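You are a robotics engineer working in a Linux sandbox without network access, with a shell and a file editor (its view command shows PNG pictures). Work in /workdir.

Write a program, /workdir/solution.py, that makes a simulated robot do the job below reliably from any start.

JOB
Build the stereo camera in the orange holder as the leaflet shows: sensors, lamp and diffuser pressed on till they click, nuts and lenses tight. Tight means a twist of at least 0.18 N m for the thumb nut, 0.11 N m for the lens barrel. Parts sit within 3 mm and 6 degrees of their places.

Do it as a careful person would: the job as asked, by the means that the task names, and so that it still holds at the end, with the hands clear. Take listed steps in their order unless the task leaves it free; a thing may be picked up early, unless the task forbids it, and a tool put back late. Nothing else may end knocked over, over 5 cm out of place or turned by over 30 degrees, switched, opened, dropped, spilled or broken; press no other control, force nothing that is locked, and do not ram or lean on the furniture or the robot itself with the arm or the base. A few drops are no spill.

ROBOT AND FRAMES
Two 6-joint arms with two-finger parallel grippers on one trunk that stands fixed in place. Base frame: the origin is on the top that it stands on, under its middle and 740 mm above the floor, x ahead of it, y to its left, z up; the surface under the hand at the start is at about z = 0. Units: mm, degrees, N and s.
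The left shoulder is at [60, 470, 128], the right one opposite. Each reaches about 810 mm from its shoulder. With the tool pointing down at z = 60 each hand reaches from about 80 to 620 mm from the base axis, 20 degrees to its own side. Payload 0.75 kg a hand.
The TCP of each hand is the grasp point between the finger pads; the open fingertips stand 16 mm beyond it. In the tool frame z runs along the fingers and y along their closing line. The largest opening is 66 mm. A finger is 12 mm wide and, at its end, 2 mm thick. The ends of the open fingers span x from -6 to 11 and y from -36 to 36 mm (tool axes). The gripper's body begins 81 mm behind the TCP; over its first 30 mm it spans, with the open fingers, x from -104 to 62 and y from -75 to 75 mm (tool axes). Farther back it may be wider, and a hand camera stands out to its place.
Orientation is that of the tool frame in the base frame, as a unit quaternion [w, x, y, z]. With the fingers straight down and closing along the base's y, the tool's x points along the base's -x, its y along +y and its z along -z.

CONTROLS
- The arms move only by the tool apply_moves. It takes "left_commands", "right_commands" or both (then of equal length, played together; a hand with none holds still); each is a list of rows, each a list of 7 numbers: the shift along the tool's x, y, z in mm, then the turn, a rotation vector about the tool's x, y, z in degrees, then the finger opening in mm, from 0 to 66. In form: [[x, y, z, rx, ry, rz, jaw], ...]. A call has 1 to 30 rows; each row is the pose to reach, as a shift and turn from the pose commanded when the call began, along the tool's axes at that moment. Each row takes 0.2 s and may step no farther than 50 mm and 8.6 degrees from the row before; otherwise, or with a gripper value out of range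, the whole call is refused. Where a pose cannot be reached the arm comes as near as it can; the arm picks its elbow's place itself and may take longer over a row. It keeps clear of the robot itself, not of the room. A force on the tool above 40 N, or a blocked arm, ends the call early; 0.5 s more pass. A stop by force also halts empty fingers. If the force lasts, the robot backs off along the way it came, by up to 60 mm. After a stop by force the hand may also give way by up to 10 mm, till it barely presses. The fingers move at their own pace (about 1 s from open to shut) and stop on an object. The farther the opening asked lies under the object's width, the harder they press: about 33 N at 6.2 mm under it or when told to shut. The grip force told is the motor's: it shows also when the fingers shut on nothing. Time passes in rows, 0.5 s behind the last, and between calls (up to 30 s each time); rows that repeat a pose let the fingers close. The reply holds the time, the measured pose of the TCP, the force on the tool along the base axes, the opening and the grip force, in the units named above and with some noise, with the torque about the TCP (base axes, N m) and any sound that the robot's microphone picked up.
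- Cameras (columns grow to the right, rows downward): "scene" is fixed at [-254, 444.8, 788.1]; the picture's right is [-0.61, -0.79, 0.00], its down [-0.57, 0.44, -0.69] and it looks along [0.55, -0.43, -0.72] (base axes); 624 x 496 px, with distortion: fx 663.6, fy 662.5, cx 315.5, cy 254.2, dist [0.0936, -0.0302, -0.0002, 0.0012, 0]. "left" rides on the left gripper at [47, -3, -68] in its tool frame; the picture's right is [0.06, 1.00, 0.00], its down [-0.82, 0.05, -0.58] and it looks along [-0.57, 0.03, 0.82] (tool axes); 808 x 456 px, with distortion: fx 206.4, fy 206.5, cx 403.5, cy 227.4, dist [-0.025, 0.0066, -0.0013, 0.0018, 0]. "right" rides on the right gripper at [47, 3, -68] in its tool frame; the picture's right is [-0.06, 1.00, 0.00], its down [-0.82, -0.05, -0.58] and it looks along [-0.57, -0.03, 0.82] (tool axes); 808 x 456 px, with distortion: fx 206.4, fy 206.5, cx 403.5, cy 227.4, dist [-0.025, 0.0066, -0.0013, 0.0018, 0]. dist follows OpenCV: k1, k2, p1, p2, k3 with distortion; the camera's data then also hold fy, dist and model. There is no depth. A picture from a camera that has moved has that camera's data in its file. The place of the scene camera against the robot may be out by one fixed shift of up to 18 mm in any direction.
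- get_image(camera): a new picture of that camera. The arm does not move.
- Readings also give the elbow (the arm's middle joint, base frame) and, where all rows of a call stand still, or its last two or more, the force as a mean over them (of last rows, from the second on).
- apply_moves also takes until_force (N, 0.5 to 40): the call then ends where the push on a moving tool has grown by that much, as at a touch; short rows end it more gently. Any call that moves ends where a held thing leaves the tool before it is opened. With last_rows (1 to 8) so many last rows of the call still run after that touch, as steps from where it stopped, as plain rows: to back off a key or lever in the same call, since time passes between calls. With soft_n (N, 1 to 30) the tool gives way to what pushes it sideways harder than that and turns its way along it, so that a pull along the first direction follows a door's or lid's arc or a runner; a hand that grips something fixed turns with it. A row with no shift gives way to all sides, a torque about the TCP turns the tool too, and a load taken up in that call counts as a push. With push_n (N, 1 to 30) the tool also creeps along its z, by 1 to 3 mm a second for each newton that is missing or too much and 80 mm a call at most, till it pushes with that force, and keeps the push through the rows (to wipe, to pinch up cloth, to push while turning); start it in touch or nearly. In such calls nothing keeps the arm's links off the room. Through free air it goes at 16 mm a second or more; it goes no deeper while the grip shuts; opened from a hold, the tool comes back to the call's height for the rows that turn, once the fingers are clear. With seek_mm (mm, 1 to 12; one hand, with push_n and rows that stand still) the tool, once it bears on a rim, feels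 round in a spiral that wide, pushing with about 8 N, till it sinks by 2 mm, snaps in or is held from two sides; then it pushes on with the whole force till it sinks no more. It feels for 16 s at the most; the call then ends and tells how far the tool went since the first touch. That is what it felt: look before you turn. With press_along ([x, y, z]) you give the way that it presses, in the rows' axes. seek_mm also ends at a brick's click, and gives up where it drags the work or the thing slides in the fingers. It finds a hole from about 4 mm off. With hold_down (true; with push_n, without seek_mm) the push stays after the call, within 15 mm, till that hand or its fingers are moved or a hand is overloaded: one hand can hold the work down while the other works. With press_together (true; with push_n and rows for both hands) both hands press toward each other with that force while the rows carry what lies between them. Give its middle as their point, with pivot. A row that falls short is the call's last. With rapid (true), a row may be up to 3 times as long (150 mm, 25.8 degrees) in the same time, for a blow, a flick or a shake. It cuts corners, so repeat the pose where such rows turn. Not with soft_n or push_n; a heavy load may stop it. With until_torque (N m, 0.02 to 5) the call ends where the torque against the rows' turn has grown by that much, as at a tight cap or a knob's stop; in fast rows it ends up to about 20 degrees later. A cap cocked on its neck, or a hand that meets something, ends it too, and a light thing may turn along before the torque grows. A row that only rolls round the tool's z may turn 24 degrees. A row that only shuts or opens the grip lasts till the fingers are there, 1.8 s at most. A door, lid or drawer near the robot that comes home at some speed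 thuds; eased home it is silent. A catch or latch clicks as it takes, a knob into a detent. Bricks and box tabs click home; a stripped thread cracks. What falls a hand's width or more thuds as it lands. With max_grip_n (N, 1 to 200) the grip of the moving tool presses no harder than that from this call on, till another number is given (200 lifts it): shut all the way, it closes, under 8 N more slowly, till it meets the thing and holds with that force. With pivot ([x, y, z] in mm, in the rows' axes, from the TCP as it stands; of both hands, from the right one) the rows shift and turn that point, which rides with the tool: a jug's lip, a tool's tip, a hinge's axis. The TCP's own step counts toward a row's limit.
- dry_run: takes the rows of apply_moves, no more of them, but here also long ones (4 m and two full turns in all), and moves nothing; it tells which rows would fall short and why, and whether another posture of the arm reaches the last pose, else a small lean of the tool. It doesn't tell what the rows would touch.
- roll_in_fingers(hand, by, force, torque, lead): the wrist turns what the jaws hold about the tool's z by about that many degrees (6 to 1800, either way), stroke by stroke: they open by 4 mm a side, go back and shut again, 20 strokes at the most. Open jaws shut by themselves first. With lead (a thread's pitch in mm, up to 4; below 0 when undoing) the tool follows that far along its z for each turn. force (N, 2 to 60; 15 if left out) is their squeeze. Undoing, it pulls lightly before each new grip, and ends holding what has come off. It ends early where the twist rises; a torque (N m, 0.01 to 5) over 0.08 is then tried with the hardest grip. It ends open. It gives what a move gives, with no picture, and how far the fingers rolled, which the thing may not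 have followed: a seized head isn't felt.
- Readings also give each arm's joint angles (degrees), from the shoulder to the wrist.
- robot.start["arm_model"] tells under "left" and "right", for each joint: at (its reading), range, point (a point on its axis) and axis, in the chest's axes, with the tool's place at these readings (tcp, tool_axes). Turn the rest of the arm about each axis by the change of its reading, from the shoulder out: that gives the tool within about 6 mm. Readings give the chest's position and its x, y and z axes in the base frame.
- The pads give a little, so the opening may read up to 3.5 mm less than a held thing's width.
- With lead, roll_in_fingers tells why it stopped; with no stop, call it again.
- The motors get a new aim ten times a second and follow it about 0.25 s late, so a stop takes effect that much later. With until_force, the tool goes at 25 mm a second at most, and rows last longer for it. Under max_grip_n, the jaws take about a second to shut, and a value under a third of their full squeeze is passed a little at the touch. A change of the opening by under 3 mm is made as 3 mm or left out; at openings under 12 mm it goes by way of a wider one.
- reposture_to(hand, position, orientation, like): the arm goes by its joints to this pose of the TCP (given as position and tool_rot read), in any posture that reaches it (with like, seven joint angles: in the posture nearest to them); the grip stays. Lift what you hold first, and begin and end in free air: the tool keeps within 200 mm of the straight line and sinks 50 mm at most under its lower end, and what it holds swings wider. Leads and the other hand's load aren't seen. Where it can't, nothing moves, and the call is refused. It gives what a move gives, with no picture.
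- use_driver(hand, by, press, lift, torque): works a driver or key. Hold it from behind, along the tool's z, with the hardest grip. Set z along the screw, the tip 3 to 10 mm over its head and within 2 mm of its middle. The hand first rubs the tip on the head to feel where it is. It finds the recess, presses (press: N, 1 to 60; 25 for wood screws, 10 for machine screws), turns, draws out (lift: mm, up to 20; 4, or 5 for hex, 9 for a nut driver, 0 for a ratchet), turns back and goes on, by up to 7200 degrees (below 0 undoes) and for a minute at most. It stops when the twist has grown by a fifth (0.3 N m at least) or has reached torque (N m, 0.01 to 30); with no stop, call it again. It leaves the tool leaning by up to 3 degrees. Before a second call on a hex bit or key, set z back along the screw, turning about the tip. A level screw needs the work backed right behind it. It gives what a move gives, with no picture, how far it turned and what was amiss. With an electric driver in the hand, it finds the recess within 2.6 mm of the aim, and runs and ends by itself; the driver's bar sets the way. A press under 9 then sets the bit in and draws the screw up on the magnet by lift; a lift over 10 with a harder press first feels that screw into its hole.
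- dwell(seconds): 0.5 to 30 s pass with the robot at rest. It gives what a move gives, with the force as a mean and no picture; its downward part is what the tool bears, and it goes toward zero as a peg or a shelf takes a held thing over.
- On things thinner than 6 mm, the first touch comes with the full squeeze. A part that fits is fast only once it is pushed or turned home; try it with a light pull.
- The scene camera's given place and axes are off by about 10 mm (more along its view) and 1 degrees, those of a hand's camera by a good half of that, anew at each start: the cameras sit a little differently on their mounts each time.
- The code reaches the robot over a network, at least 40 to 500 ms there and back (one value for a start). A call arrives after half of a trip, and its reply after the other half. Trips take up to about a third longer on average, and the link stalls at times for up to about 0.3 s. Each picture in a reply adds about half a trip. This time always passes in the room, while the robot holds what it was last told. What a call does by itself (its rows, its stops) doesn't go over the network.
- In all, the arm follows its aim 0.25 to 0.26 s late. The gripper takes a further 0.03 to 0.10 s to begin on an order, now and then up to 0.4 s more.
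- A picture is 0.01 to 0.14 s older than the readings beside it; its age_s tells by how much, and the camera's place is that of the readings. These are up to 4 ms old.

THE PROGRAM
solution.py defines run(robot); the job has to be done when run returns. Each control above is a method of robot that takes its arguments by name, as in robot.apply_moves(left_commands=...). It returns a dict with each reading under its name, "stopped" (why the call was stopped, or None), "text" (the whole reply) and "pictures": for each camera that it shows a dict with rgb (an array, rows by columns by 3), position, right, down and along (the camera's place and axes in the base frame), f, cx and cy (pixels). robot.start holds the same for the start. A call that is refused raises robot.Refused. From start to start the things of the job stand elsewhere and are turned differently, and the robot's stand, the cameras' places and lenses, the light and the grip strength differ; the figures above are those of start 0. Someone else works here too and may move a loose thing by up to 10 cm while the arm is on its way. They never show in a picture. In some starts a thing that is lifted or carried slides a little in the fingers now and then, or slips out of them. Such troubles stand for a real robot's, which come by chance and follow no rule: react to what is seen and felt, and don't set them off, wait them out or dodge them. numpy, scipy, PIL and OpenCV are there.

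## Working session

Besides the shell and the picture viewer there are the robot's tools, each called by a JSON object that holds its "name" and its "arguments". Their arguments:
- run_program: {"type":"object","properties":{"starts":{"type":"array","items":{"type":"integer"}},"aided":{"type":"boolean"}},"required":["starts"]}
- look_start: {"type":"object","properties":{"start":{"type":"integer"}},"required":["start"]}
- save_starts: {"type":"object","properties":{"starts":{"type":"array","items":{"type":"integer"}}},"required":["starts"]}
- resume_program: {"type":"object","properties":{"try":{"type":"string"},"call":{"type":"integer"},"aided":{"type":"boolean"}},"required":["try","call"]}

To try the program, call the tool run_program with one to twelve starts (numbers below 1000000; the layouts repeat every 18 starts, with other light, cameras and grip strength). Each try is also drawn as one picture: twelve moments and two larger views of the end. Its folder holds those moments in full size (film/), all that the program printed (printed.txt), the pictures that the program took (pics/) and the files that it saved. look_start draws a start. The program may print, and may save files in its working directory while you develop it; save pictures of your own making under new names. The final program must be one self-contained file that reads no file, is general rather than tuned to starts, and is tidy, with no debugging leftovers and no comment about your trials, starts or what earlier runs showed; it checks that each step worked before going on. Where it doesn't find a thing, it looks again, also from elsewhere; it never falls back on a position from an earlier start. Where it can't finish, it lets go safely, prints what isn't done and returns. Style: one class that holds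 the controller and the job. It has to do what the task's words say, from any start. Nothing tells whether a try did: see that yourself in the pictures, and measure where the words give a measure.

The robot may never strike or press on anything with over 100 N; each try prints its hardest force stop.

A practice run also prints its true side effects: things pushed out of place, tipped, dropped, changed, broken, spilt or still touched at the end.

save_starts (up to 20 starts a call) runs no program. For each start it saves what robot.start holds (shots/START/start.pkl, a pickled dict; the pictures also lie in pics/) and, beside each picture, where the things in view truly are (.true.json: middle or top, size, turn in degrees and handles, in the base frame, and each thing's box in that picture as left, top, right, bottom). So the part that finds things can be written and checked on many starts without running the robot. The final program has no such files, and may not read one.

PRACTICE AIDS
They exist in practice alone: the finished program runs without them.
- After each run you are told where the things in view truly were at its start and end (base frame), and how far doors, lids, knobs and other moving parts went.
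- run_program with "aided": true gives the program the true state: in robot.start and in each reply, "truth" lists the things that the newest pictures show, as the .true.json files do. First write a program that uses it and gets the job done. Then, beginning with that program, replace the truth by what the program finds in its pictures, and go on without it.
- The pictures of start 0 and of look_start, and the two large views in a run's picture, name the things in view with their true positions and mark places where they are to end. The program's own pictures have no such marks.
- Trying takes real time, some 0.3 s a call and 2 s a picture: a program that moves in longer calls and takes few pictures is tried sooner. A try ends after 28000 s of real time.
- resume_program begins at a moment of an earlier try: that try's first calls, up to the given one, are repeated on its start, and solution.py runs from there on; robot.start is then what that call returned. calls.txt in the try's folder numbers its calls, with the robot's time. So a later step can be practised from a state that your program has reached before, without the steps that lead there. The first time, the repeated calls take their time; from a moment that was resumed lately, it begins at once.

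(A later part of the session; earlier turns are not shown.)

```bash
cd /workdir && cat dev/exp25.py && wc -l src/*.py && cat src/d_estimate.py
```

```text
class Tip(Dev):
    def put_tipped(s, arm):
        part = s.held_by(arm)
        attitude = max((pointing_down() @ leaning(lean) @ s.hold_of(arm, part) for lean in range(-MOST_LEAN, MOST_LEAN + 1)), key=tilt_of)
        attitude = resting(part.kind, attitude)
        for spot in s.free_spots(part, s.arms):
            job = Job(arm, part, None, s.seat_for(arm, part, None, spot, attitude), None)
            if job.seat is not None and s.travel(arm, s.goal_for(job, 35)) or not s.holds(arm): break
        s.check_hold(arm, part)
        s.glide(arm, s.goal_for(job, -1.5), pace=4); s.bear_down(arm, 4)
        s.leave_behind(arm); s.upset.add(part.kind.name)
    def leave_behind(s, arm):
        p = s.pose(s.held_by(arm)); s.log('PUT tilt', round(tilt_of(p)), 'tool', round(180 - tilt_of(s.pose(arm.tool))), 'at', p[:3, 3].round()); Dev.leave_behind(s, arm)
    def inspect(s, arm, part):
        r = Dev.inspect(s, arm, part)
        if r:
            p = s.pose(part); t = min([t for t in s.robot.truth if part.kind.name in t['name']], key=lambda t: norm(np.array(t['centre'][:2]) - p[:2, 3]))
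            s.log('SEEN', part.kind.name, round(tilt_of(p)), 'yaw', round(yaw_of(p)), 'true', t['tilt'], t['centre'])
        else: s.log('SEEN not', part.kind.name)
        return r
def run(robot):
    import traceback
    c = Tip(robot)
    try:
        c.survey()
        start = int(os.getcwd().split('start')[-1])
        kinds = [NUT, LENS, LAMP, DIFFUSER, SENSOR]
        for kind in (DIFFUSER, DIFFUSER):
            c.search(kind)
            part = min(c.loose(kind), key=lambda p: abs(min(radius_of(a.chain, c.pose(p)) for a in c.arms) - 380))
            def grips_for(part):
                if tipping_of(c.pose(part)) == 0: return [Grip(11 if kind is LENS else 3, GRIPS[kind.name].width, GRIPS[kind.name].yaws, (l, -l)) for l in (40, 30)]
                return [g._replace(leans=(-g.leans[0],)) for g in c.grips_to_move(part)]
            for k in range(1 + (kind in (LENS, SENSOR) and start % 2)):
                arms = sorted(c.arms, key=lambda arm: radius_of(arm.chain, c.pose(part)))
                arm = next((arm for grip in grips_for(part) for arm in arms if c.first_grip(arm, part, [grip])), arms[0])
                if c.fetch(arm, part, grips_for): c.put_tipped(arm)
            if part.base is None: continue
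            c.put_on(part, None, upright(*c.pose(part)[:2, 3]), STANDING_DOUBT); c.log('RECOVER', kind.name)
            for k in range(6):
                c.empty_hands()
                if part.base is None: c.log('LOST'); break
                if not tipping_of(c.pose(part)):
                    arm = min(c.arms, key=lambda arm: radius_of(arm.chain, c.pose(part))); c.make_room(arm); arm.jaw = 66
                    if c.inspect(arm, part) and not tipping_of(c.pose(part)): c.log('STANDS after', k); break
                if part.base is not None: c.bring_near(part)
        c.stand_clear(); c.log('END')
    except Exception: c.log('CRASH', traceback.format_exc()[-1500:]); print('DEV CRASH')
  210 src/a_geometry.py
  200 src/b_shapes.py
  258 src/c_vision.py
  220 src/d_estimate.py
  170 src/e_motion.py
  200 src/f_find.py
   97 src/g_pick.py
  118 src/h_place.py
  114 src/i_fix.py
  152 src/j_job.py
 1739 total


# ----------------------------------------------------------------------------------------- the job

# Standard deviations: of an arm's joint zeros and foot, of what these leave unexplained at the tool,
# of the camera's mount, and of a part that stands or is held.
ARM_DOUBT = [1, 1.5, 1.5, 2.5, 2, 2.5, 6, 6, 3]
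SWAY_DOUBT = np.array([0.25, 0.25, 0.25, 0.12, 0.12, 0.08])
LOOSE_SWAY = np.array([2.5, 2.5, 2.5, 0.6, 0.6, 0.6])
MOUNT_DOUBT = [0.2, 0.2, 0.3, 0.15, 0.15, 0.1]
STANDING_DOUBT = [40, 40, 0.01, 0.01, 0.01, 25]
HELD_DOUBT = np.array([1.5, 0.5, 1.0, 0.7, 0.7, 1.5])
PUSHED_DOUBT = np.array([0.3, 0.05, 1.2, 0.2, 1.2, 0.1])
SLID_DOUBT = np.array([1.5, 0.5, 3, 1, 4, 1.5])
RELEASED_DOUBT = np.array([1.5, 1.5, 1.5, 1, 1, 2])
SEATED_DOUBT = np.array([0.5, 0.5, 0.15, 0.1, 0.1, 0.4])
THREAD_DOUBT = np.array([0.25, 0.25, 0.8, 0.5, 0.5, 0.01])
PLAY = dict(housing=[0.6, 0.6, 0, 0, 0, 0.3], board=[0.4, 0.4, 0, 0, 0, 0.2], cover=[0.3, 0.3, 0, 0, 0, 0.15])

STIFFNESS = np.array([2.6, 2.6, 2.6, 1, 1, 1]) * 1000
WIGGLE = 1.5
CLEAR_HEIGHT = 115.0
LEAST_SUPPORT = 0.55

# Places (x, y toward the arm's own side, z, yaw toward that side) from which a hand looks over the table.
OVERVIEW = [(50, 240, 250, 0), (250, 230, 250, 0), (440, 300, 230, 0)]
SECOND_LOOKS = [(470, 440, 210, 20), (270, 450, 210, 0), (300, 90, 210, -30), (170, 120, 210, -70), (20, 290, 210, -80),
                (400, 220, 220, -60), (330, 330, 210, 80)]
PARKING = (230, 400, 190, 0)

# How a part is held: the fingertips' height over the part's support, its width there, the yaws and leans
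# of the tool, the place along the part, and how much wider than the part the fingers open. Spare grips only
# serve to move a part that is hard to get at.
Grip = namedtuple("Grip", "tips width yaws leans x gap", defaults=((0,), 0, 14))
ALL_ROUND = range(0, 180, 15)
LEANS = (0, 8, -8, 15, -15, 22, -22, 30, -30)
MOST_LEAN = 40
GRIPS = dict(housing=Grip(3.2, 54, (0,)), board=Grip(4.5, 24, (90,)), sensor=Grip(3.5, 21.5, (0, 90)),
             cover=Grip(6, 54, (0,)), nut=Grip(3.2, 24.5, ALL_ROUND), lens=Grip(13, 27, ALL_ROUND),
             lamp=Grip(4, 17.5, ALL_ROUND), diffuser=Grip(3.2, 18, ALL_ROUND))
SPARE_GRIPS = dict(housing=[Grip(6, 6, (90,), LEANS, OPTIC_X * a) for a in ENDS],
                   cover=[Grip(24.5, 16, ALL_ROUND, LEANS, OPTIC_X * a) for a in ENDS])

# The leaflet's steps: what goes on what, where, from what height over its seat it is guided, at what
# height its catch or thread begins, and the twist in N m that makes it tight.
Step = namedtuple("Step", "kind onto places height entry fixing catch twist", defaults=(0, 0))
STEPS = [Step(HOUSING, HOLDER, (0,), 8, 9, "lay"),
         Step(BOARD, HOUSING, (0,), 16, 31, "lay"),
         Step(SENSOR, BOARD, (OPTIC_X, -OPTIC_X), 1.6, 4, "click", 1.2),
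         Step(COVER, HOUSING, (0,), 14.3, 32.7, "lay"),
         Step(NUT, COVER, (STUD_X, -STUD_X), 23.2, 9.5, "screw", 4.6, 0.18),
         Step(LENS, COVER, (OPTIC_X, -OPTIC_X), 23.2, 5, "screw", 2.5, 0.11),
         Step(LAMP, COVER, (0,), 23.2, 5.6, "click", 2.4),
         Step(DIFFUSER, LAMP, (0,), 16, 5, "click", 1.5)]
PITCH = 0.8
STROKE = 150.0
ATTEMPTS = 14

SEARCH = [(0, 0), (0, 0), (0.9, 0), (-0.9, 0), (0, 0.9), (0, -0.9), (1.6, 0), (-1.6, 0)]

Fit = namedtuple("Fit", "state doubt support points overall")
Job = namedtuple("Job", "arm part carrier seat step")


class CameraBuilder:
    """Controls both arms and does the job.

    Arms, cameras and parts are nodes of one tree: each has a carrier (None for the table), a base
    pose on it, and a slot in one vector of small corrections that the hand cameras' pictures refine.
    """

    def __init__(self, robot):
        self.robot = robot
        self.state, self.doubt = np.zeros(0), np.zeros((0, 0))
        self.arms = [self.make_arm(hand) for hand in HANDS]
        self.holder = self.make_node(HOLDER)
        self.parts = [self.make_node(kind) for kind in
                      (HOUSING, BOARD, SENSOR, SENSOR, COVER, NUT, NUT, LENS, LENS, LAMP, DIFFUSER)]
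        self.leaflet = self.make_node(LEAFLET)
        self.table = None
        self.decoys, self.upset, self.faults, self.clicks = [], set(), [], 0
        self.note(robot.start)

    # ------------------------------------------------------------------------- where things are

    def make_node(self, kind=None, carrier=None, base=None, doubt=STANDING_DOUBT):
        slot = np.arange(len(doubt)) + len(self.state)
        self.state = np.r_[self.state, np.zeros(len(doubt))]
        self.doubt = block_diag(self.doubt, np.diag(np.square(doubt)))
        return SimpleNamespace(kind=kind, carrier=carrier, base=base, slot=slot, chain=None, score=0.0)

    def make_arm(self, hand):
        start = self.robot.start
        arm = self.make_node(doubt=ARM_DOUBT)
        arm.hand, arm.gains = hand, colour_gains(start["pictures"][hand])
        arm.chain = make_chain(start["arm_model"][hand], np.array(start["chest position"]))
        arm.joints = read_joints(arm.chain, start, hand)
        arm.aim = arm.looked_from = forward(arm.chain, arm.joints)[0]
        arm.bias, arm.drag, arm.adrift, arm.oriented, arm.grip = np.zeros(6), np.zeros(6), True, False, None
        arm.jaw = arm.width = min(start[hand + "_width"], 66.0)
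        given = inv(arm.aim) @ camera_pose(start["pictures"][hand])
        mount = fit_mount([(make_view(start["pictures"][hand], arm.gains, given, arm.width), arm.width)], given)
        arm.tool = self.make_node(None, arm, np.eye(4), SWAY_DOUBT)
        arm.camera = self.make_node(None, arm.tool, mount, MOUNT_DOUBT)
        return arm

    def attach(self, node, carrier, base, doubt):
        """Forgets where a node was and takes it to be at the base pose on its carrier."""
        node.carrier, node.base = carrier, base
        self.state[node.slot] = 0
        self.doubt[node.slot] = self.doubt[:, node.slot] = 0
        self.doubt[node.slot, node.slot] = np.square(doubt)

    def loosen(self, part, doubt):
        """Adds to the doubt about a part, along its carrier's axes."""
        along = block_diag(part.base[:3, :3], part.base[:3, :3])
        self.doubt[np.ix_(part.slot, part.slot)] += along.T @ np.diag(np.square(doubt)) @ along

    def put_on(self, part, carrier, base, doubt):
        """Like attach, with the doubt given along the carrier's axes."""
        self.attach(part, carrier, base, np.full(6, 0.01))
        self.loosen(part, doubt)

    def stir(self):
        """Allows for a touch having shifted the built parts within their play, and a held one in the fingers."""
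        for part in self.parts:
            if self.is_built(part):
                self.doubt[part.slot, part.slot] += np.square(PLAY.get(part.kind.name, 0))
            elif self.hand_of(part):
                self.loosen(part, PUSHED_DOUBT)

    def locate(self, node, state):
        """A node's pose in the base frame, and how it shifts and turns with each correction."""
        if node is None:
            return np.eye(4), np.zeros((6, len(state)))
        error = state[node.slot]
        outer, rates = self.locate(node.carrier, state)
        if node.chain:
            pose, rates[:, node.slot[:6]] = forward(node.chain, node.joints + error[:6])
            rates[:3, node.slot[6:]] = np.eye(3)
            return upright(*error[6:]) @ pose, rates
        pose = outer @ node.base @ as_pose(error)
        rates[:3] += np.cross(rates[3:].T, pose[:3, 3] - outer[:3, 3]).T * RAD
        rates[:3, node.slot[:3]] = rates[3:, node.slot[3:]] = (outer @ node.base)[:3, :3]
        return pose, rates

    def pose(self, node):
        return self.locate(node, self.state)[0]

    def picture(self, arm):
        """A new view from the arm's camera."""
        picture = self.robot.get_image(camera=arm.hand)["pictures"][arm.hand]
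        return self.view_of(arm, picture)

    def view_of(self, arm, picture):
        """The view in a picture just taken. The sway known from the last one fades with the way since."""
        here = forward(arm.chain, arm.joints)[0]
        kept = 0.9 * np.exp(-norm(pose_gap(here, arm.looked_from) / [200, 200, 200, 60, 60, 60]))
        slot, arm.looked_from = arm.tool.slot, here
        self.state[slot] *= kept
        self.doubt[slot] *= kept
        self.doubt[:, slot] *= kept
        self.doubt[slot, slot] += (1 - kept ** 2) * SWAY_DOUBT ** 2
        return make_view(picture, arm.gains, arm.camera.base, arm.width)

    def measure(self, arm, view, nodes, state, doubt, reach):
        """Finds the edges of the nodes' solids in a view, near where the state puts them."""
        camera, camera_rates = self.locate(arm.camera, state)
        located = [self.locate(node, state) for node in nodes]
        pieces = [(k, piece, inv(camera) @ located[k][0]) for k, node in enumerate(nodes)
                  for piece in visible_solids(node.kind, located[k][0])]
        drawn = [(k, piece, *outline(piece, pose)) for k, piece, pose in pieces
                 if piece.colour and (piece.colour != ANY or reach <= 3)]
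        points, normals = (np.vstack([entry[column] for entry in drawn]) for column in (2, 3))
        group = np.repeat(np.arange(len(drawn)), [len(entry[2]) for entry in drawn])
        shown = (points[:, 2] > 15) & (np.abs(points[:, 0]) < 2.1 * points[:, 2]) & in_sight(view, project(view, points))
        shown &= points @ camera[2, :3] < -0.4 * norm(points, axis=1)
        for _, piece, pose in pieces:
            shown[shown] = ~hidden_by(piece, pose, points[shown])
        points, normals, group = points[shown], normals[shown], group[shown]
        if len(points) == 0:
            return None
        owner = np.array([entry[0] for entry in drawn])[group]
        spots, slopes = mapped(camera, points), edge_slopes(view, points, normals) @ camera[:3, :3].T
        rates = -edge_rates(spots - camera[:3, 3], slopes) @ camera_rates
        for k, (pose, own_rates) in enumerate(located):
            rates[owner == k] += edge_rates(spots[owner == k] - pose[:3, 3], slopes[owner == k]) @ own_rates
        reach = np.clip(1.5 + 4 * np.sqrt((rates @ doubt * rates).sum(1)), 2, reach)
        colours = np.array([entry[1].colour for entry in drawn], np.float32)[group]
        scale = view.focal[0] / points[:, 2]
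        sizes = np.array([entry[1].reach for entry in drawn])[group] * scale
        distance, strength = find_edges(view, points, normals, colours, np.clip(0.8 * sizes, 2, reach))
        return SimpleNamespace(points=points, owner=owner, group=group, rates=rates, reach=reach,
                               distance=distance, sharp=strength > 5, blur=0.3 + 0.12 * scale)

    def fit(self, arm, view, nodes, state, doubt):
        """Refines all corrections from a view, starting at the given state; nothing is kept yet.

        Each solid counts as a few measurements only, and may look a little larger or smaller than it is.
        The support of a node is the share of its visible outline that lies on an edge.
        """
        count, firmness = len(state), inv(doubt)
        for reach in (26, 18, 12, 8, 5, 3, 2, 2):
            edges = self.measure(arm, view, nodes, state, doubt, reach)
            if edges is None:
                return Fit(self.state, doubt, np.zeros(len(nodes)), np.zeros(len(nodes)), 0.0)
            _, group, sizes = np.unique(edges.group, return_inverse=True, return_counts=True)
            rates = np.hstack([edges.rates, np.eye(len(sizes))[group]])
            prior = block_diag(firmness, np.eye(len(sizes)) / 0.3 ** 2)
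            pull = np.r_[firmness @ (self.state - state), np.zeros(len(sizes))]
            share, step = edges.sharp * np.minimum(0.6, 10 / sizes)[group], np.zeros(len(prior))
            for _ in range(4):
                weight = share * trust(edges.distance - rates @ step, np.maximum(edges.blur, (edges.reach - 1) / 2.5))
                matrix = prior + rates.T @ (rates * weight[:, None])
                step = np.linalg.solve(matrix, pull + rates.T @ (weight * edges.distance))
            state = state + step[:count]
        on_edge = edges.sharp & (np.abs(edges.distance - edges.rates @ step[:count]) < 2.6 * edges.blur)
        points, doubt = np.bincount(edges.owner, None, len(nodes)), inv(matrix)[:count, :count]
        support = np.bincount(edges.owner, on_edge, len(nodes)) / np.maximum(points, 12)
        return Fit(state, (doubt + doubt.T) / 2, support, points, on_edge.sum() / max(len(on_edge), 12))
```

```bash
cd /workdir && cat src/e_motion.py src/f_find.py
```

```text
    # ---------------------------------------------------------------------------- moving an arm

    def note(self, reply):
        self.reply = reply
        self.clicks += "snap" in str(reply.get("heard"))
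        for arm in self.arms:
            arm.joints = read_joints(arm.chain, reply, arm.hand)
            arm.width = reply[arm.hand + "_width"]

    def call(self, control, **arguments):
        self.note(getattr(self.robot, control)(**arguments))
        return self.reply

    def joints_for(self, arm, pose):
        """Joint readings at which the tool truly has the pose, or None if it is out of reach."""
        error = self.state[arm.slot]
        joints = reach(arm.chain, upright(*-error[6:]) @ pose @ inv(as_pose(self.state[arm.tool.slot])))
        return None if joints is None else joints - error[:6]

    def pose_at(self, arm, joints):
        error = self.state[arm.slot]
        return upright(*error[6:]) @ forward(arm.chain, joints + error[:6])[0] @ as_pose(self.state[arm.tool.slot])

    def send(self, arm, aims, **options):
        """Plays commanded tool poses, one a row. Tells whether all of them were played.

        A stop puts the command about where the arm stands.
        """
        for first in range(0, len(aims), 30):
            batch = aims[first:first + 30]
            rows = [[*map(float, as_six(inv(arm.aim) @ aim)), float(arm.jaw)] for aim in batch]
            reply = self.call("apply_moves", **{arm.hand + "_commands": rows}, **options)
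            arm.aim = batch[-1]
            if reply["stopped"] or any("out of reach" in key for key in reply):
                arm.aim, arm.adrift = forward(arm.chain, arm.joints)[0], True
                return False
        return True

    def aim_for(self, arm, joints):
        return forward(arm.chain, joints - droop(arm.chain, joints) + arm.bias)[0]

    def regain_aim(self, arm):
        """Commands the pose that the arm stands in outright, so that the command is known again."""
        aim = self.aim_for(arm, arm.joints)
        x, y, z, w = map(float, Rotation.from_matrix(aim[:3, :3]).as_quat())
        like = np.zeros(7)
        like[arm.chain.used] = arm.joints
        try:
            self.call("reposture_to", hand=arm.hand, position=aim[:3, 3].tolist(), orientation=[w, x, y, z],
                      like=like.tolist())
        except self.robot.Refused:
            return
        arm.aim, arm.adrift = aim, False

    def follow(self, arm, path):
        """Moves through joint angles, one set a row, leading each moving joint by its friction.

        Each move corrects the joints' offsets and frictions by a share of what they missed.
        """
        path = np.array(path)
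        ways = np.diff(path, axis=0, prepend=[arm.joints])
        ways = np.sign(ways) * (np.abs(ways).sum(0) > 0.08)
        led = [joints + (stickiness(arm.chain, joints) + arm.drag) * way for joints, way in zip(path, ways)]
        if not self.send(arm, in_rows(arm.aim, [self.aim_for(arm, joints) for joints in [*led, led[-1], led[-1], path[-1]]])):
            return False
        missed = 0.1 * np.clip(path[-1] - arm.joints, -0.25, 0.25)
        arm.bias = np.clip(arm.bias + missed * np.abs(ways[-1]), -0.5, 0.5)
        arm.drag = np.clip(arm.drag + missed * ways[-1], -0.15, 0.2)
        return True

    def glide(self, arm, pose, pace):
        """Moves the tool along a straight line, by about the pace in each row."""
        start = self.pose(arm.tool)
        count = int(norm(pose_gap(pose, start) / [1, 1, 1, 0.4, 0.4, 0.4]) / pace) + 2
        path = [self.joints_for(arm, between(start, pose, k / count)) for k in range(1, count + 1)]
        path = list(itertools.takewhile(lambda joints: joints is not None, path))
        return bool(path) and self.follow(arm, path) and len(path) == count

    def nudge(self, arm, pose, across=0.6, up=1.0, yaw=0.6, tries=4):
        """Brings the tool to a pose close by, within the given tolerances. Tells whether it got there.

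        A joint that has stayed short of its goal is sent that much beyond it.
        """
        goal, beyond = self.joints_for(arm, pose), np.zeros(6)
        for attempt in range(tries + 1):
            gap, start = pose_gap(pose, self.pose(arm.tool)), arm.joints
            if norm(gap[:2]) < across and abs(gap[2]) < up and abs(gap[5]) < yaw:
                return True
            if goal is None or attempt == tries or not self.follow(arm, [(start + goal) / 2, goal + beyond]):
                return False
            short = goal - arm.joints
            beyond = np.where(short * (goal - start) > 0, beyond + np.clip(0.7 * short, -0.3, 0.3), 0)
        return False

    def bearing_down(self, arm, joints, force):
        """The command under which the arm, held at the joint angles, pushes straight down with the force."""
        return self.aim_for(arm, joints - forward(arm.chain, joints)[1][2] / RAD * force / STIFFNESS)

    def obstacles(self, ignored=()):
        """Face planes, in the base frame, of all that the hand has to keep clear of. A wall backs the table."""
        planes = [np.array([[-1, 0, 0, self.table[1][0]]]), *(piece.planes for piece in FIXTURES)]
        for node in [self.leaflet, self.holder, *self.parts]:
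            if node.base is not None and not self.hand_of(node) and not any(node is other for other in ignored):
                into = inv(self.pose(node))
                planes += [piece.planes @ into for piece in node.kind.solids if piece.reach > 9]
        return planes

    def hand_of(self, part):
        return next((arm for arm in self.arms if part.carrier is arm.tool), None)

    def held_by(self, arm):
        return next((part for part in self.parts if part.carrier is arm.tool), None)

    def hull_of(self, arm):
        """Points on the hand and on the underside of what it holds, in the tool's frame."""
        part, points = self.held_by(arm), hand_points(arm.jaw if arm.jaw > 0 else arm.width)
        if part is None:
            return points
        length, width, _ = part.kind.size
        underside = [[x, side * width / 2, 0] for x in np.linspace(-length / 2, length / 2, 7) for side in ENDS]
        return np.vstack([points, mapped(inv(self.pose(arm.tool)) @ self.pose(part), np.array(underside))])

    def within_reach(self, arm, pose, radius=600.0):
        """The pose, drawn toward the shoulder to the given radius and as far as it takes to reach it."""
        pose, foot = pose.copy(), arm.chain.points[0, :2]
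        way = pose[:2, 3] - foot
        for distance in np.arange(min(radius, norm(way)), 0, -10):
            pose[:2, 3] = foot + way * distance / norm(way)
            if self.joints_for(arm, pose) is not None:
                return pose
        return None

    def above(self, arm, pose, height):
        """The pose raised toward the height, as far as the arm reaches."""
        poses = (raised(pose, rise) for rise in np.arange(height - pose[2, 3], 0, -8))
        return next((higher for higher in poses if self.joints_for(arm, higher) is not None), pose)

    def routes(self, arm, goal):
        """Ways to the goal as joint angles at their corners: up, across and down, ever more roundabout."""
        start = self.pose(arm.tool)
        low = max(CLEAR_HEIGHT, min(start[2, 3], goal[2, 3]))
        if norm(pose_gap(goal, start)[[0, 1, 5]]) < 30:
            yield [self.joints_for(arm, goal)]
        for height, radius in ((low, 600), (low, 420), (low + 50, 320), (low + 100, 240)):
            ends = [self.above(arm, pose, height) for pose in (start, goal)]
            inner = [self.within_reach(arm, raised(pose, max(height - pose[2, 3], 0)), radius) for pose in ends]
            corners = [self.joints_for(arm, pose) for pose in (ends[0], *inner, ends[1], goal) if pose is not None]
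            yield [joints for joints in corners if joints is not None]

    def travel(self, arm, goal):
        """Takes the hand to a pose by the first way that keeps clear of everything."""
        if self.joints_for(arm, goal) is None:
            return False
        if arm.adrift:
            self.regain_aim(arm)
        obstacles, hull, best = self.obstacles(), self.hull_of(arm), (-np.inf, None)
        wanted = min(20, *(clearance(obstacles, mapped(pose, hull)) - 2 for pose in (self.pose(arm.tool), goal)))
        for corners in self.routes(arm, goal):
            path = joint_path(arm.chain, [arm.joints, *corners])
            room = clearance(obstacles, np.vstack([mapped(self.pose_at(arm, joints), hull) for joints in path]))
            if room > best[0]:
                best = room, path
            if room >= wanted:
                break
        return self.follow(arm, best[1])

    def set_jaw(self, arm, opening):
        arm.jaw = opening
        self.send(arm, [arm.aim])

    # ---------------------------------------------------------------------------- finding things

    def look(self, arm, wanted=(), view=None, state=None, least=LEAST_SUPPORT):
        """Fits the assembly, what the hand holds and the wanted parts to a view; gives each one's support.

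        A poor fit is tried again with more sway of the hand allowed. An arm that still sees the assembly
        elsewhere has lost its bearings. The fit is kept only if all wanted parts are where it puts them.
        """
        view = view or self.picture(arm)
        nodes = [node for node in [self.holder, *self.parts] if node.base is not None and (
            self.is_built(node) or node.carrier is arm.tool or any(node is other for other in wanted))]
        state, loose = self.state if state is None else state, self.doubt.copy()
        loose[arm.tool.slot, arm.tool.slot] += LOOSE_SWAY ** 2
        fit = self.fit(arm, view, nodes, state, self.doubt)
        if fit.overall < 0.85:
            second = self.fit(arm, view, nodes, state, loose)
            fit = second if second.overall > max(fit.overall + 0.08, 0.65) else fit
        for node, support in zip(nodes, fit.support):
            node.support = support
        built = fit.points * [self.is_built(node) for node in nodes]
        if built.sum() > 60 and built @ fit.support < 0.4 * built.sum():
            arm.oriented = False
        if any(node.support < least for node in wanted):
            return False
        self.state, self.doubt = fit.state, fit.doubt
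        return True

    def try_guesses(self, arm, view, part, guesses, doubt):
        """Puts a part at the guess at its pose whose own merit and support in a view add up best; gives that sum.

        A fit that turns far from its guess has caught on something else.
        """
        sums = []
        for merit, guess in guesses:
            self.put_on(part, part.carrier, guess, doubt)
            fit = self.fit(arm, view, [part], self.state, self.doubt)
            strayed = is_long(part.kind) and norm(fit.state[part.slot[3:]]) > 15
            sums.append(merit + fit.support[0] * (not strayed))
        self.put_on(part, part.carrier, guesses[np.argmax(sums)][1], doubt)
        return max(sums)

    def is_built(self, node):
        return node is self.holder or node.carrier is not None and self.is_built(node.carrier)

    def sight_holder(self, arm, view):
        """Looks for the holder in a view and, if it is there, learns the arm's errors from it."""
        found = sightings(chart_of(view, self.pose(arm.camera)), HOLDER)
        if not found or found[0].seen < 0.5:
            return
        first, state = self.holder.base is None, self.state.copy()
        if first:
            self.attach(self.holder, None, found[0].pose, STANDING_DOUBT)
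        x, y, *_, yaw = as_six(inv(self.holder.base) @ found[0].pose)
        state[self.holder.slot] = x, y, 0, 0, 0, wrapped(yaw, 180)
        if self.look(arm, [self.holder], view, state, least=0.8):
            arm.oriented = True
        elif first:
            self.holder.base = None

    def orient(self, arm):
        """Learns the errors of an arm that doesn't know its bearings anew, from close views of the holder."""
        if arm.oriented:
            return
        self.make_room(arm)
        known = self.state.copy(), self.doubt.copy()
        self.attach(arm, None, None, ARM_DOUBT)
        for height, setback in ((230, 15), (180, 50)):
            goal = self.viewpoint(arm, self.pose(self.holder), height, setback)
            if goal is not None and self.travel(arm, goal):
                self.sight_holder(arm, self.picture(arm))
        if not arm.oriented:
            self.state, self.doubt = known

    def is_plausible(self, chart, kind, pose):
        """Whether a loose part could stand at the pose and be seen there."""
        spot = np.array([[*pose[:2, 3], 5]])
        fixed = [piece.planes for piece in FIXTURES] + [HOLDER.solids[0].planes @ inv(self.pose(self.holder))]
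        backdrop = np.r_[centroid(shadow(chart, kind, pose)) + chart.corner, 5] if is_on_edge(kind, pose) else spot[0]
        behind = self.leaflet.base is not None and hidden_by(
            LEAFLET.solids[0], upright(*-chart.eye) @ self.leaflet.base @ upright(y=5 - kind.size[1] / 2),
            backdrop[None] - chart.eye)[0]
        known = any(name == kind.name and norm((place - spot[0])[:2]) < 20 for name, place in self.decoys)
        near = min(radius_of(arm.chain, pose) for arm in self.arms) < 700
        on_table = np.all((self.table[0] < pose[:2, 3]) & (pose[:2, 3] < self.table[1] - 10))
        return clearance(fixed, spot) > 4 and near and on_table and not behind and not known

    def take_stock(self, chart):
        """Updates from a chart where the loose parts stand."""
        loose = [part for part in self.parts if part.carrier is None]
        for part in loose:
            if part.base is not None and is_bare(chart, part.kind, self.pose(part)):
                part.base, part.score = None, 0.0
        kinds = {part.kind.name: part.kind for part in loose}.values()
        found = [(sighting, kind) for kind in kinds for sighting in sightings(chart, kind, kind.name in self.upset)
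                 if self.is_plausible(chart, kind, sighting.pose)]
        updated = []
        for sighting, kind in sorted(found, key=lambda entry: -entry[0].score):
            near = [part for part in loose if part.base is not None and norm(
                (self.pose(part) - sighting.pose)[:2, 3]) < (max(40, kind.size[0] / 2) if part.kind is kind else 22)]
            same = [part for part in near if part.kind is kind]
            rivals = [part for part in near if part.kind is not kind]
            part = min(same or [part for part in loose if part.kind is kind], key=lambda part: part.score)
            needed = max([part.score - 0.12 * bool(same), *(rival.score for rival in rivals)])
            if sighting.score > needed and not any(part is other for other in updated):
                for rival in rivals:
                    rival.base, rival.score = None, 0.0
                self.put_on(part, None, sighting.pose, STANDING_DOUBT)
                part.score = sighting.score
                updated.append(part)

    def side_pose(self, arm, x, y, z, yaw):
        """A pose given toward the arm's own side, drawn back from the wall and to within reach."""
        side = np.sign(arm.chain.points[0, 1])
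        return self.within_reach(arm, pointing_down(min(x, max(self.table[1][0] - 145, 250)), y * side, z, yaw * side))

    def survey(self):
        """Finds the table's edges, the holder, the leaflet and the parts, and learns both arms' errors on the way."""
        def charted():
            return [chart_of(view, self.pose_at(arm, joints) @ arm.camera.base) for arm, view, joints in shots]

        shots = []
        for stop in [None, *OVERVIEW, *SECOND_LOOKS]:
            if len(shots) > 2 * len(OVERVIEW) and self.holder.base is not None:
                break
            for arm in self.arms:
                if stop:
                    self.travel(arm, self.side_pose(arm, *stop))
                view = self.picture(arm) if stop else self.view_of(arm, self.robot.start["pictures"][arm.hand])
                self.sight_holder(arm, view)
                shots.append((arm, view, arm.joints))
            self.table = table_bounds(charted())
        if self.holder.base is None:
            return False
        for arm in self.arms:
            self.orient(arm)
        charts = charted()
        self.table, leaflet = table_bounds(charts), find_leaflet(charts)
        if leaflet.score > 0.2:
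            self.attach(self.leaflet, None, leaflet.pose, STANDING_DOUBT)
        for chart in charts:
            self.take_stock(chart)
        return True

    def make_room(self, arm):
        """Takes the other hand out of the way."""
        for other in self.arms:
            parking = self.side_pose(other, *PARKING)
            if other is not arm and norm((self.pose(other.tool) - parking)[:3, 3]) > 60:
                self.travel(other, parking)

    def viewpoint(self, arm, pose, height, setback):
        """A clear pose from which the camera looks down on a place, near the hand's present yaw."""
        obstacles, hull, present = self.obstacles(), self.hull_of(arm), yaw_of(self.pose(arm.tool))
        offsets = [(-setback - back, aside) for back, aside in ((0, 0), (45, 0), (0, 60), (0, -60), (95, 0))]
        for rise, offset, change in itertools.product((0, 40, 90), offsets, (0, 30, -30, 60, -60, 90, -90, 135, -135, 180)):
            goal = self.within_reach(arm, upright(*pose[:2, 3], height + rise, present + change) @ pointing_down(*offset))
            if goal is not None and clearance(obstacles, mapped(goal, hull)) > 25:
                joints = self.joints_for(arm, goal)
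                if abs(joints[5]) < 140 and shoulder_room(arm.chain, joints) > 10:
                    return goal
        return None

    def guesses_at(self, part, chart, toward):
        """Poses, each with a merit, in which a sighted part may rest.

        The patch of a long one that was upset tells little more than its line. A small one that lies
        rather keeps the way it points toward.
        """
        kind, here = part.kind, self.pose(part)
        guesses = [(-0.002 * twist, here @ upright(yaw=twist)) for twist in ((0, 30, 60) if kind is SENSOR else (0,))]
        if kind.name not in self.upset:
            return guesses
        if is_long(kind):
            line = upright(*here[:2, 3], 0, bearing(here[:2, 0]))
            rests = [(0, 0), *itertools.product(TIPPINGS.get(kind.name, ()), (90, 270))]
            return [(0.15 * (tilt == 0), line @ upright(0, shift, 0, side) @ lying(kind, tilt))
                    for tilt, side in rests for shift in range(-32, 33, 16)]
        return guesses + [(score + 0.4 * min(pose[:2, 2] @ toward, 0), pose)
                          for score, _, pose in sightings(chart, kind, True) if norm((pose - here)[:2, 3]) < 30]

    def inspect(self, arm, part):
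        """Looks at a loose part from above and measures its pose. Tells whether it was there."""
        low, toward = 170 if is_long(part.kind) else CLEAR_HEIGHT, self.pose(part)[:2, 2]
        setbacks = (15, 80) if part.kind.name not in self.upset else (15, -47) if is_long(part.kind) else (-35, 80)
        for height, setback in zip((low, low + 40), setbacks):
            goal = self.viewpoint(arm, self.pose(part), height, setback)
            if goal is None or not self.travel(arm, goal):
                continue
            view = self.picture(arm)
            chart, part.score = chart_of(view, self.pose(arm.camera)), 0.0
            self.take_stock(chart)
            if part.base is None:
                return False
            self.try_guesses(arm, view, part, self.guesses_at(part, chart, toward), STANDING_DOUBT)
            if self.look(arm, [part], view, least=LEAST_SUPPORT if part.score else 0.8):
                return True
        self.decoys.append((part.kind.name, self.pose(part)[:3, 3]))
        part.base, part.score = None, 0.0
        return False
```

```bash
cd /workdir && cat src/g_pick.py src/h_place.py src/i_fix.py
```

```text
    # --------------------------------------------------------------------------- taking a part

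    def easiest(self, arm, part, grip, grasps, least_room):
        """Of tool poses that hold a part, the one that is clearest and easiest for the arm; None if none will do."""
        obstacles, hull, options = self.obstacles([part]), hand_points(min(grip.width + grip.gap, 66)), []
        for grasp in grasps:
            room = clearance(obstacles, mapped(grasp, hull))
            joints = self.joints_for(arm, grasp) if room > least_room else None
            lifted = None if joints is None else self.joints_for(arm, raised(grasp, part.kind.size[2] + 15))
            if lifted is not None and shoulder_room(arm.chain, joints) > 0:
                rolling = 0.03 * abs(joints[5] - arm.joints[5]) + 0.02 * abs(joints[5])
                straining = 0.3 * (180 - tilt_of(grasp)) + 0.3 * max(45 - lifted[2], 0)
                options.append((min(room, shoulder_room(arm.chain, joints), 20) - rolling - straining, grasp))
        return max(options, key=lambda option: option[0])[1] if options else None

    def choose_grasp(self, arm, part, grip, pose, least_room=1.0):
        """The best tool pose for a grip on a part that has the pose, or None if the arm has none."""
        ground = ground_of(part.kind, pose)
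        grasps = [ground @ upright(grip.x, 0, grip.tips + 0.1 * abs(lean), yaw) @ leaning(lean) @ pointing_down(yaw=side)
                  @ upright(-PAD_X, 0, -TIP) for yaw, lean, side in itertools.product(grip.yaws, grip.leans, (0, 180))]
        return self.easiest(arm, part, grip, grasps, least_room)

    def grips_to_install(self, part):
        return [] if tipping_of(self.pose(part)) else [GRIPS[part.kind.name]]

    def grips_to_move(self, part):
        """The grips by which a loose part can be moved, the best first.

        A small part that has tipped is taken aslant, so that it can be set down nearer to standing, and a
        long one by its upper edge.
        """
        grip, tipping = GRIPS[part.kind.name], tipping_of(self.pose(part))
        if not tipping:
            return [grip._replace(leans=LEANS), *SPARE_GRIPS.get(part.kind.name, [])]
        if is_long(part.kind):
            return [Grip(33, part.kind.size[2], (90,), x=(tipping - 90) / 4, gap=38)]
        middle = mapped(lying(part.kind, tipping), np.array([0, 0, part.kind.size[2] / 2]))
        yaws = (0,) if tipping < 150 else range(0, 360, part.kind.period or 15)
        return [Grip(max(middle[2] - 7, 2.8), grip.width, yaws, (lean,)) for lean in (MOST_LEAN, 32, 20, 0, -20)]

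    def pick(self, arm, part, grip):
        """Takes a part that was just measured off the table. Tells whether the hand holds it."""
        grasp = self.choose_grasp(arm, part, grip, self.pose(part))
        if grasp is None:
            return False
        on_part, rise = inv(self.pose(part)) @ grasp, part.kind.size[2] + 12 if part.kind is not BOARD else 25
        on_edge = is_on_edge(part.kind, self.pose(part))
        arm.grip, arm.jaw = grip, min(grip.width + grip.gap, 66)
        if not self.travel(arm, raised(grasp, rise)) or not self.look(arm, [] if on_edge else [part], least=0.48):
            return False
        grasp = self.pose(part) @ on_part
        self.nudge(arm, raised(grasp, rise), across=1.5, up=5, yaw=2, tries=2)
        self.glide(arm, raised(grasp, 0.5), pace=6)
        if self.nudge(arm, grasp, across=1.0, up=1.3, yaw=1.5, tries=3) or self.nudge(arm, grasp, across=1.8, up=2.3, yaw=3):
            self.set_jaw(arm, 0)
        if not -4.5 < arm.width - grip.width < 2.5:
            self.let_go(arm)
            return False
        if on_edge:
            pinched = ground_of(part.kind, self.pose(part)) @ upright(grip.x) @ lying(part.kind, 90)
            self.put_on(part, None, pinched, STANDING_DOUBT)
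            on_part = inv(pinched) @ grasp
        hold, planned = self.hold_of(arm, part), inv(on_part)
        pitch = turn_vector(hold[:3, :3] @ on_part[:3, :3])[1]
        hold = as_pose([hold[0, 3], planned[1, 3], hold[2, 3], 0, pitch, 0]) @ frame(planned[:3, :3])
        self.put_on(part, arm.tool, hold, HELD_DOUBT)
        self.glide(arm, self.above(arm, self.pose(arm.tool), max(60, grasp[2, 3] + 30)), pace=8)
        return True

    def hold_of(self, arm, part):
        return inv(self.pose(arm.tool)) @ self.pose(part)

    def holds(self, arm):
        """Whether the fingers are still shut on the part that they took."""
        return arm.width > max(arm.grip.width - 8, 1)

    def check_hold(self, arm, part):
        """Measures how a part lies in the fingers, anew if it has slid. Tells whether it is still held."""
        if not self.holds(arm):
            return False
        view = self.picture(arm)
        if self.look(arm, [part], view, least=0.7):
            return True
        hold, needed = self.hold_of(arm, part), max(part.support + 0.05, 0.45)
        guesses = [(-0.003 * k, upright(z=slide + TIP) @ leaning(pitch) @ upright(z=-TIP) @ hold)
                   for k, (slide, pitch) in enumerate(itertools.product((0, 5, -4), (0, 7, -7)))]
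        if self.try_guesses(arm, view, part, guesses, SLID_DOUBT) < needed:
            self.put_on(part, arm.tool, hold, HELD_DOUBT)
        self.look(arm, [part], view, least=0.4)
        return True

    def let_go(self, arm):
        """Opens the fingers and draws them straight up."""
        self.set_jaw(arm, min(arm.grip.width + arm.grip.gap - 1, 66))
        here = self.pose(arm.tool)
        self.glide(arm, self.above(arm, here, max(here[2, 3] + 35, 90)), pace=8)

    # -------------------------------------------------------------------------- setting a part on

    def seat_for(self, arm, part, carrier, spot, attitude=np.eye(4)):
        """How the held part is best turned on a spot of its carrier; None if the arm can't set it there."""
        hold, place = self.hold_of(arm, part), self.pose(carrier) @ spot
        grasps = [place @ upright(yaw=yaw) @ attitude @ inv(hold) for yaw in range(0, 360, part.kind.period or 15)]
        grasp = self.easiest(arm, part, arm.grip, grasps, -1.5)
        return None if grasp is None else spot @ inv(place) @ grasp @ hold

    def goal_for(self, job, rise):
        """The tool's pose at which the held part is right over its seat."""
        return raised(self.pose(job.carrier) @ job.seat, rise) @ inv(self.hold_of(job.arm, job.part))

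    def misfit(self, job):
        """The part's pose as seen from its seat."""
        return inv(self.pose(job.carrier) @ job.seat) @ self.pose(job.part)

    def height_over(self, job):
        """How far the higher end of the part is over its seat."""
        pose = self.misfit(job)
        return pose[2, 3] + abs(pose[2, 0]) * min(job.part.kind.size[0] / 2, STUD_X)

    def bear_down(self, arm, force):
        """Pushes straight down with the force, then eases off. Gives the force that was read."""
        joints = arm.joints
        sinking = np.linalg.solve(forward(arm.chain, joints)[1], [0, 0, -1, 0, 0, 0])
        lead = stickiness(arm.chain, joints) * np.sign(sinking) * [0, 1, 1, 0, 1, 0]
        shares = [*np.arange(3, force, 4), force, force, force]
        whole = self.send(arm, in_rows(arm.aim, [self.bearing_down(arm, joints + lead, share) for share in shares]))
        felt = self.reply[arm.hand + "_wrist_force"][2] if whole else np.inf
        self.send(arm, in_rows(arm.aim, [self.bearing_down(arm, arm.joints, 1)]))
        self.stir()
        return felt

    def wiggle_down(self, arm, pose, twisting):
        """Lowers the tool to a pose and circles it there from the wrist, so that what has caught slips in."""
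        start, goal = arm.joints, self.joints_for(arm, pose)
        if goal is None:
            return
        lead = stickiness(arm.chain, goal) * np.sign(goal - start) * [0, 1, 1, 0, 1, 0]
        path = [start + (goal - start) * k / 7 + lead for k in range(1, 8)]
        for k, size in enumerate([*np.linspace(0.6, WIGGLE, 16), 0.8 * WIGGLE, 0.6 * WIGGLE, 0.4 * WIGGLE, 0.2 * WIGGLE, 0]):
            circling = np.array([0, 0, 0, np.cos(1.15 * k), np.sin(1.15 * k), twisting * 0.7 * np.sin(1.7 * k)])
            path.append(goal + lead * [0, 1, 1, 0, 0, 0] + size * circling)
        self.send(arm, in_rows(arm.aim, [self.aim_for(arm, joints) for joints in path]))
        self.stir()

    def lower(self, job):
        """Brings the held part over its seat and down into its guides, trying round about if it catches on them."""
        arm, part, entry, clicks = job.arm, job.part, job.step.entry, self.clicks
        for offset in SEARCH:
            aimed = job._replace(seat=job.seat @ upright(*offset))
            self.glide(arm, self.goal_for(aimed, entry + 5), pace=5)
            if not self.check_hold(arm, part) or tilt_of(self.goal_for(job, 0)) < 166:
                return False
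            self.nudge(arm, self.goal_for(aimed, entry + 4.5), across=0.55, up=2.5, yaw=0.35 if is_long(part.kind) else 1.5, tries=3)
            self.wiggle_down(arm, self.goal_for(aimed, max(entry - 10, job.step.catch - 2.5)), is_long(part.kind))
            held = self.check_hold(arm, part)
            if self.clicks > clicks or held and self.height_over(job) < max(entry - 4, (entry + job.step.catch) / 2):
                return True
        return False

    def free_spots(self, part, arms):
        """Clear places on the table at which each of the arms can hold the part, the nearest first."""
        length, width, _ = part.kind.size
        body = np.array([[x, y, 4] for x in np.linspace(-length / 2, length / 2, 13) for y in (-width / 2, 0, width / 2)])
        obstacles, spots = self.obstacles([part]), []
        for x, y, yaw in itertools.product(range(60, 440, 15), range(-300, 301, 15), range(0, 180, 30) if is_long(part.kind) else [0]):
            spot = upright(x, y, 0, yaw)
            stretch = max(radius_of(arm.chain, spot) for arm in arms)
            room = clearance(obstacles, mapped(spot, body)) if 300 < stretch < 575 and norm([x, y]) > 165 else 0
            if room > 6:
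                spots.append((stretch - 2 * min(room, 30), spot))
        for _, spot in sorted(spots, key=lambda entry: entry[0]):
            if all(self.choose_grasp(arm, part, GRIPS[part.kind.name], spot, 2.5) is not None for arm in arms):
                yield spot

    def put_down(self, arm):
        """Stands what the hand holds on a clear place of the table, for both arms to reach if there is one."""
        part = self.held_by(arm)
        attitudes = [pointing_down() @ leaning(lean) @ self.hold_of(arm, part) for lean in range(-MOST_LEAN, MOST_LEAN + 1)]
        on_edge = is_on_edge(part.kind, attitudes[MOST_LEAN])
        attitude = attitudes[MOST_LEAN] if on_edge else min(attitudes, key=tilt_of)
        attitude = resting(part.kind, attitude) if tilt_of(attitude) > 5 else np.eye(4)
        if on_edge:
            attitude = upright(*attitude[:2, 2] * part.kind.size[1] / 2) @ attitude
        for spot in itertools.chain(self.free_spots(part, self.arms), self.free_spots(part, [arm])):
            job = Job(arm, part, None, self.seat_for(arm, part, None, spot, attitude), None)
            if job.seat is not None and self.travel(arm, self.goal_for(job, 35)) or not self.holds(arm):
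                break
        else:
            return
        self.check_hold(arm, part)
        if self.holds(arm):
            self.glide(arm, self.goal_for(job, -1.5), pace=4)
            self.bear_down(arm, 4)
            if on_edge:
                return self.push_over(arm, part, spot)
        self.leave_behind(arm)

    def push_over(self, arm, part, spot):
        """Opens the fingers and, with one of them, tips a long part from its side onto the spot next to it."""
        sweep = -self.pose(part)[:2, 2] * (arm.grip.gap / 2 + 22)
        self.put_on(part, None, spot, STANDING_DOUBT)
        self.set_jaw(arm, arm.grip.width + arm.grip.gap - 1)
        self.glide(arm, upright(*sweep) @ self.pose(arm.tool), pace=3)
        self.let_go(arm)

    def leave_behind(self, arm):
        """Lets go of a part, or of where it was, and takes it to rest on the table below."""
        part = self.held_by(arm)
        place = self.pose(part)
        yaw = bearing(place[:2, 2]) if tipping_of(place) else yaw_of(place)
        self.put_on(part, None, upright(*place[:2, 3], 0, yaw) @ lying(part.kind, tipping_of(place)), STANDING_DOUBT)
        if not self.holds(arm):
            self.upset.add(part.kind.name)
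        self.let_go(arm)

    # ----------------------------------------------------------------------------- fixing a part

    def lay(self, job):
        """Takes a part that is in its guides down to its seat. Tells whether it got there."""
        for _ in range(3):
            self.glide(job.arm, self.goal_for(job, -1), pace=3)
            self.bear_down(job.arm, 4)
            if not self.check_hold(job.arm, job.part):
                return False
            if self.height_over(job) < 2.5:
                return True
            self.wiggle_down(job.arm, self.goal_for(job, -2), True)
        return False

    def press(self, job, clicks):
        """Presses a part that is on its plug, ever harder, till it clicks. Tells whether it did."""
        for force in (5, 9, 12, 15, 18):
            if self.clicks > clicks or self.bear_down(job.arm, force) > 33:
                break
        self.check_hold(job.arm, job.part)
        return self.clicks > clicks

    def level(self, job):
        """Presses with the shut fingers on top of a part that went on askew, so that it sits flat."""
        arm, part = job.arm, job.part
        top = mapped(self.pose(job.carrier) @ job.seat, np.array([0, 0, part.kind.size[2] + 1]))
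        touch = pointing_down(*top, yaw_of(self.pose(arm.tool))) @ upright(-PAD_X, 0, -TIP)
        self.set_jaw(arm, 0)
        self.glide(arm, raised(touch, 6), pace=5)
        if self.nudge(arm, raised(touch, 6), across=1.2, up=2.5, yaw=5):
            self.glide(arm, raised(touch, -1.5), pace=2)
            self.bear_down(arm, 9)
        self.glide(arm, raised(touch, 12), pace=4)
        self.let_go(arm)
        self.attach(part, job.carrier, job.seat, RELEASED_DOUBT)
        self.look(arm)

    def roll(self, arm, angle, pace=22, **options):
        """Rolls the wrist clockwise by the angle. Tells whether it went all the way."""
        count = int(abs(angle) / pace) + 1
        return self.send(arm, [arm.aim @ upright(yaw=angle * k / count) for k in range(1, count + 1)], **options)

    def room_to_roll(self, arm):
        """How far the wrist is from the end of a clockwise stroke."""
        return STROKE + arm.joints[5] * arm.chain.axes[5, 2]

    def in_line(self, job):
        """The tool's pose, at its present yaw, in which its axis is that of a part on its thread."""
        axis, rise = self.pose(job.carrier) @ job.seat, np.clip(self.misfit(job)[2, 3], 0, job.step.entry)
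        return axis @ pointing_down(0, 0, rise + job.arm.grip.tips + TIP, yaw_of(inv(axis) @ self.pose(job.arm.tool)))

    def grip_anew(self, job, room, looking):
        """Opens, rolls back till there is the room to roll, and grips a part on its thread in line with it."""
        arm, part = job.arm, job.part
        self.set_jaw(arm, arm.grip.width + 10)
        if arm.adrift:
            self.regain_aim(arm)
        if tilt_of(self.pose(arm.tool)) < 177:
            self.glide(arm, self.in_line(job), pace=4)
        self.roll(arm, min(self.room_to_roll(arm) - room, 0))
        if looking:
            self.stir()
            self.doubt[part.slot[2], part.slot[2]] += 0.6 ** 2
            self.look(arm)
        self.nudge(arm, self.in_line(job), across=1.3, up=2.0, yaw=5, tries=3)
        self.set_jaw(arm, 0)
        return abs(arm.width - arm.grip.width) < 3.5

    def run_down(self, job):
        """One stroke. Gives the angle turned and whether the part still turned freely."""
        room = self.room_to_roll(job.arm)
        free = self.roll(job.arm, room, until_torque=0.1)
        angle = room - self.room_to_roll(job.arm)
        job.part.base = raised(job.part.base, -min(PITCH * angle / 360, max(self.misfit(job)[2, 3], 0)))
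        return angle, free

    def tighten(self, job):
        """Twists a part slowly till it withstands more than is asked, and a little on. Tells whether it did."""
        tight = not self.roll(job.arm, 36, pace=2.5, until_torque=1.1 * job.step.twist)
        if tight:
            self.roll(job.arm, 10, pace=3)
        return tight

    def screw(self, job):
        """Turns a part that sits on its thread down, stroke by stroke.

        Tells whether it ends "tight", "spinning" without taking hold, or "unproven". A part that binds
        while it is still high is turned back and started anew.
        """
        arm, step = job.arm, job.step
        self.bear_down(arm, 3)
        self.attach(job.part, job.carrier, raised(job.seat, step.catch), THREAD_DOUBT)
        needed, turned, free = 360 * step.catch / PITCH, 0.0, True
        for stroke in range(int(needed / STROKE) + 8):
            room, looking = 2 * STROKE if free else 60, stroke % 3 == 0 or not free
            if not (self.grip_anew(job, room, looking) or self.grip_anew(job, room, True)):
                break
            high = self.misfit(job)[2, 3] > 0.6 * step.catch
            if free:
                if stroke == 0 or high and turned > 0.6 * needed:
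                    self.bear_down(arm, 3)
                angle, free = self.run_down(job)
                turned += angle
                if free and turned > needed + 1500:
                    return "spinning"
            elif high and turned < 0.7 * needed:
                self.roll(arm, -90)
                free = True
            elif self.tighten(job):
                return "tight"
            else:
                free = turned < 0.9 * needed
        return "unproven"
```

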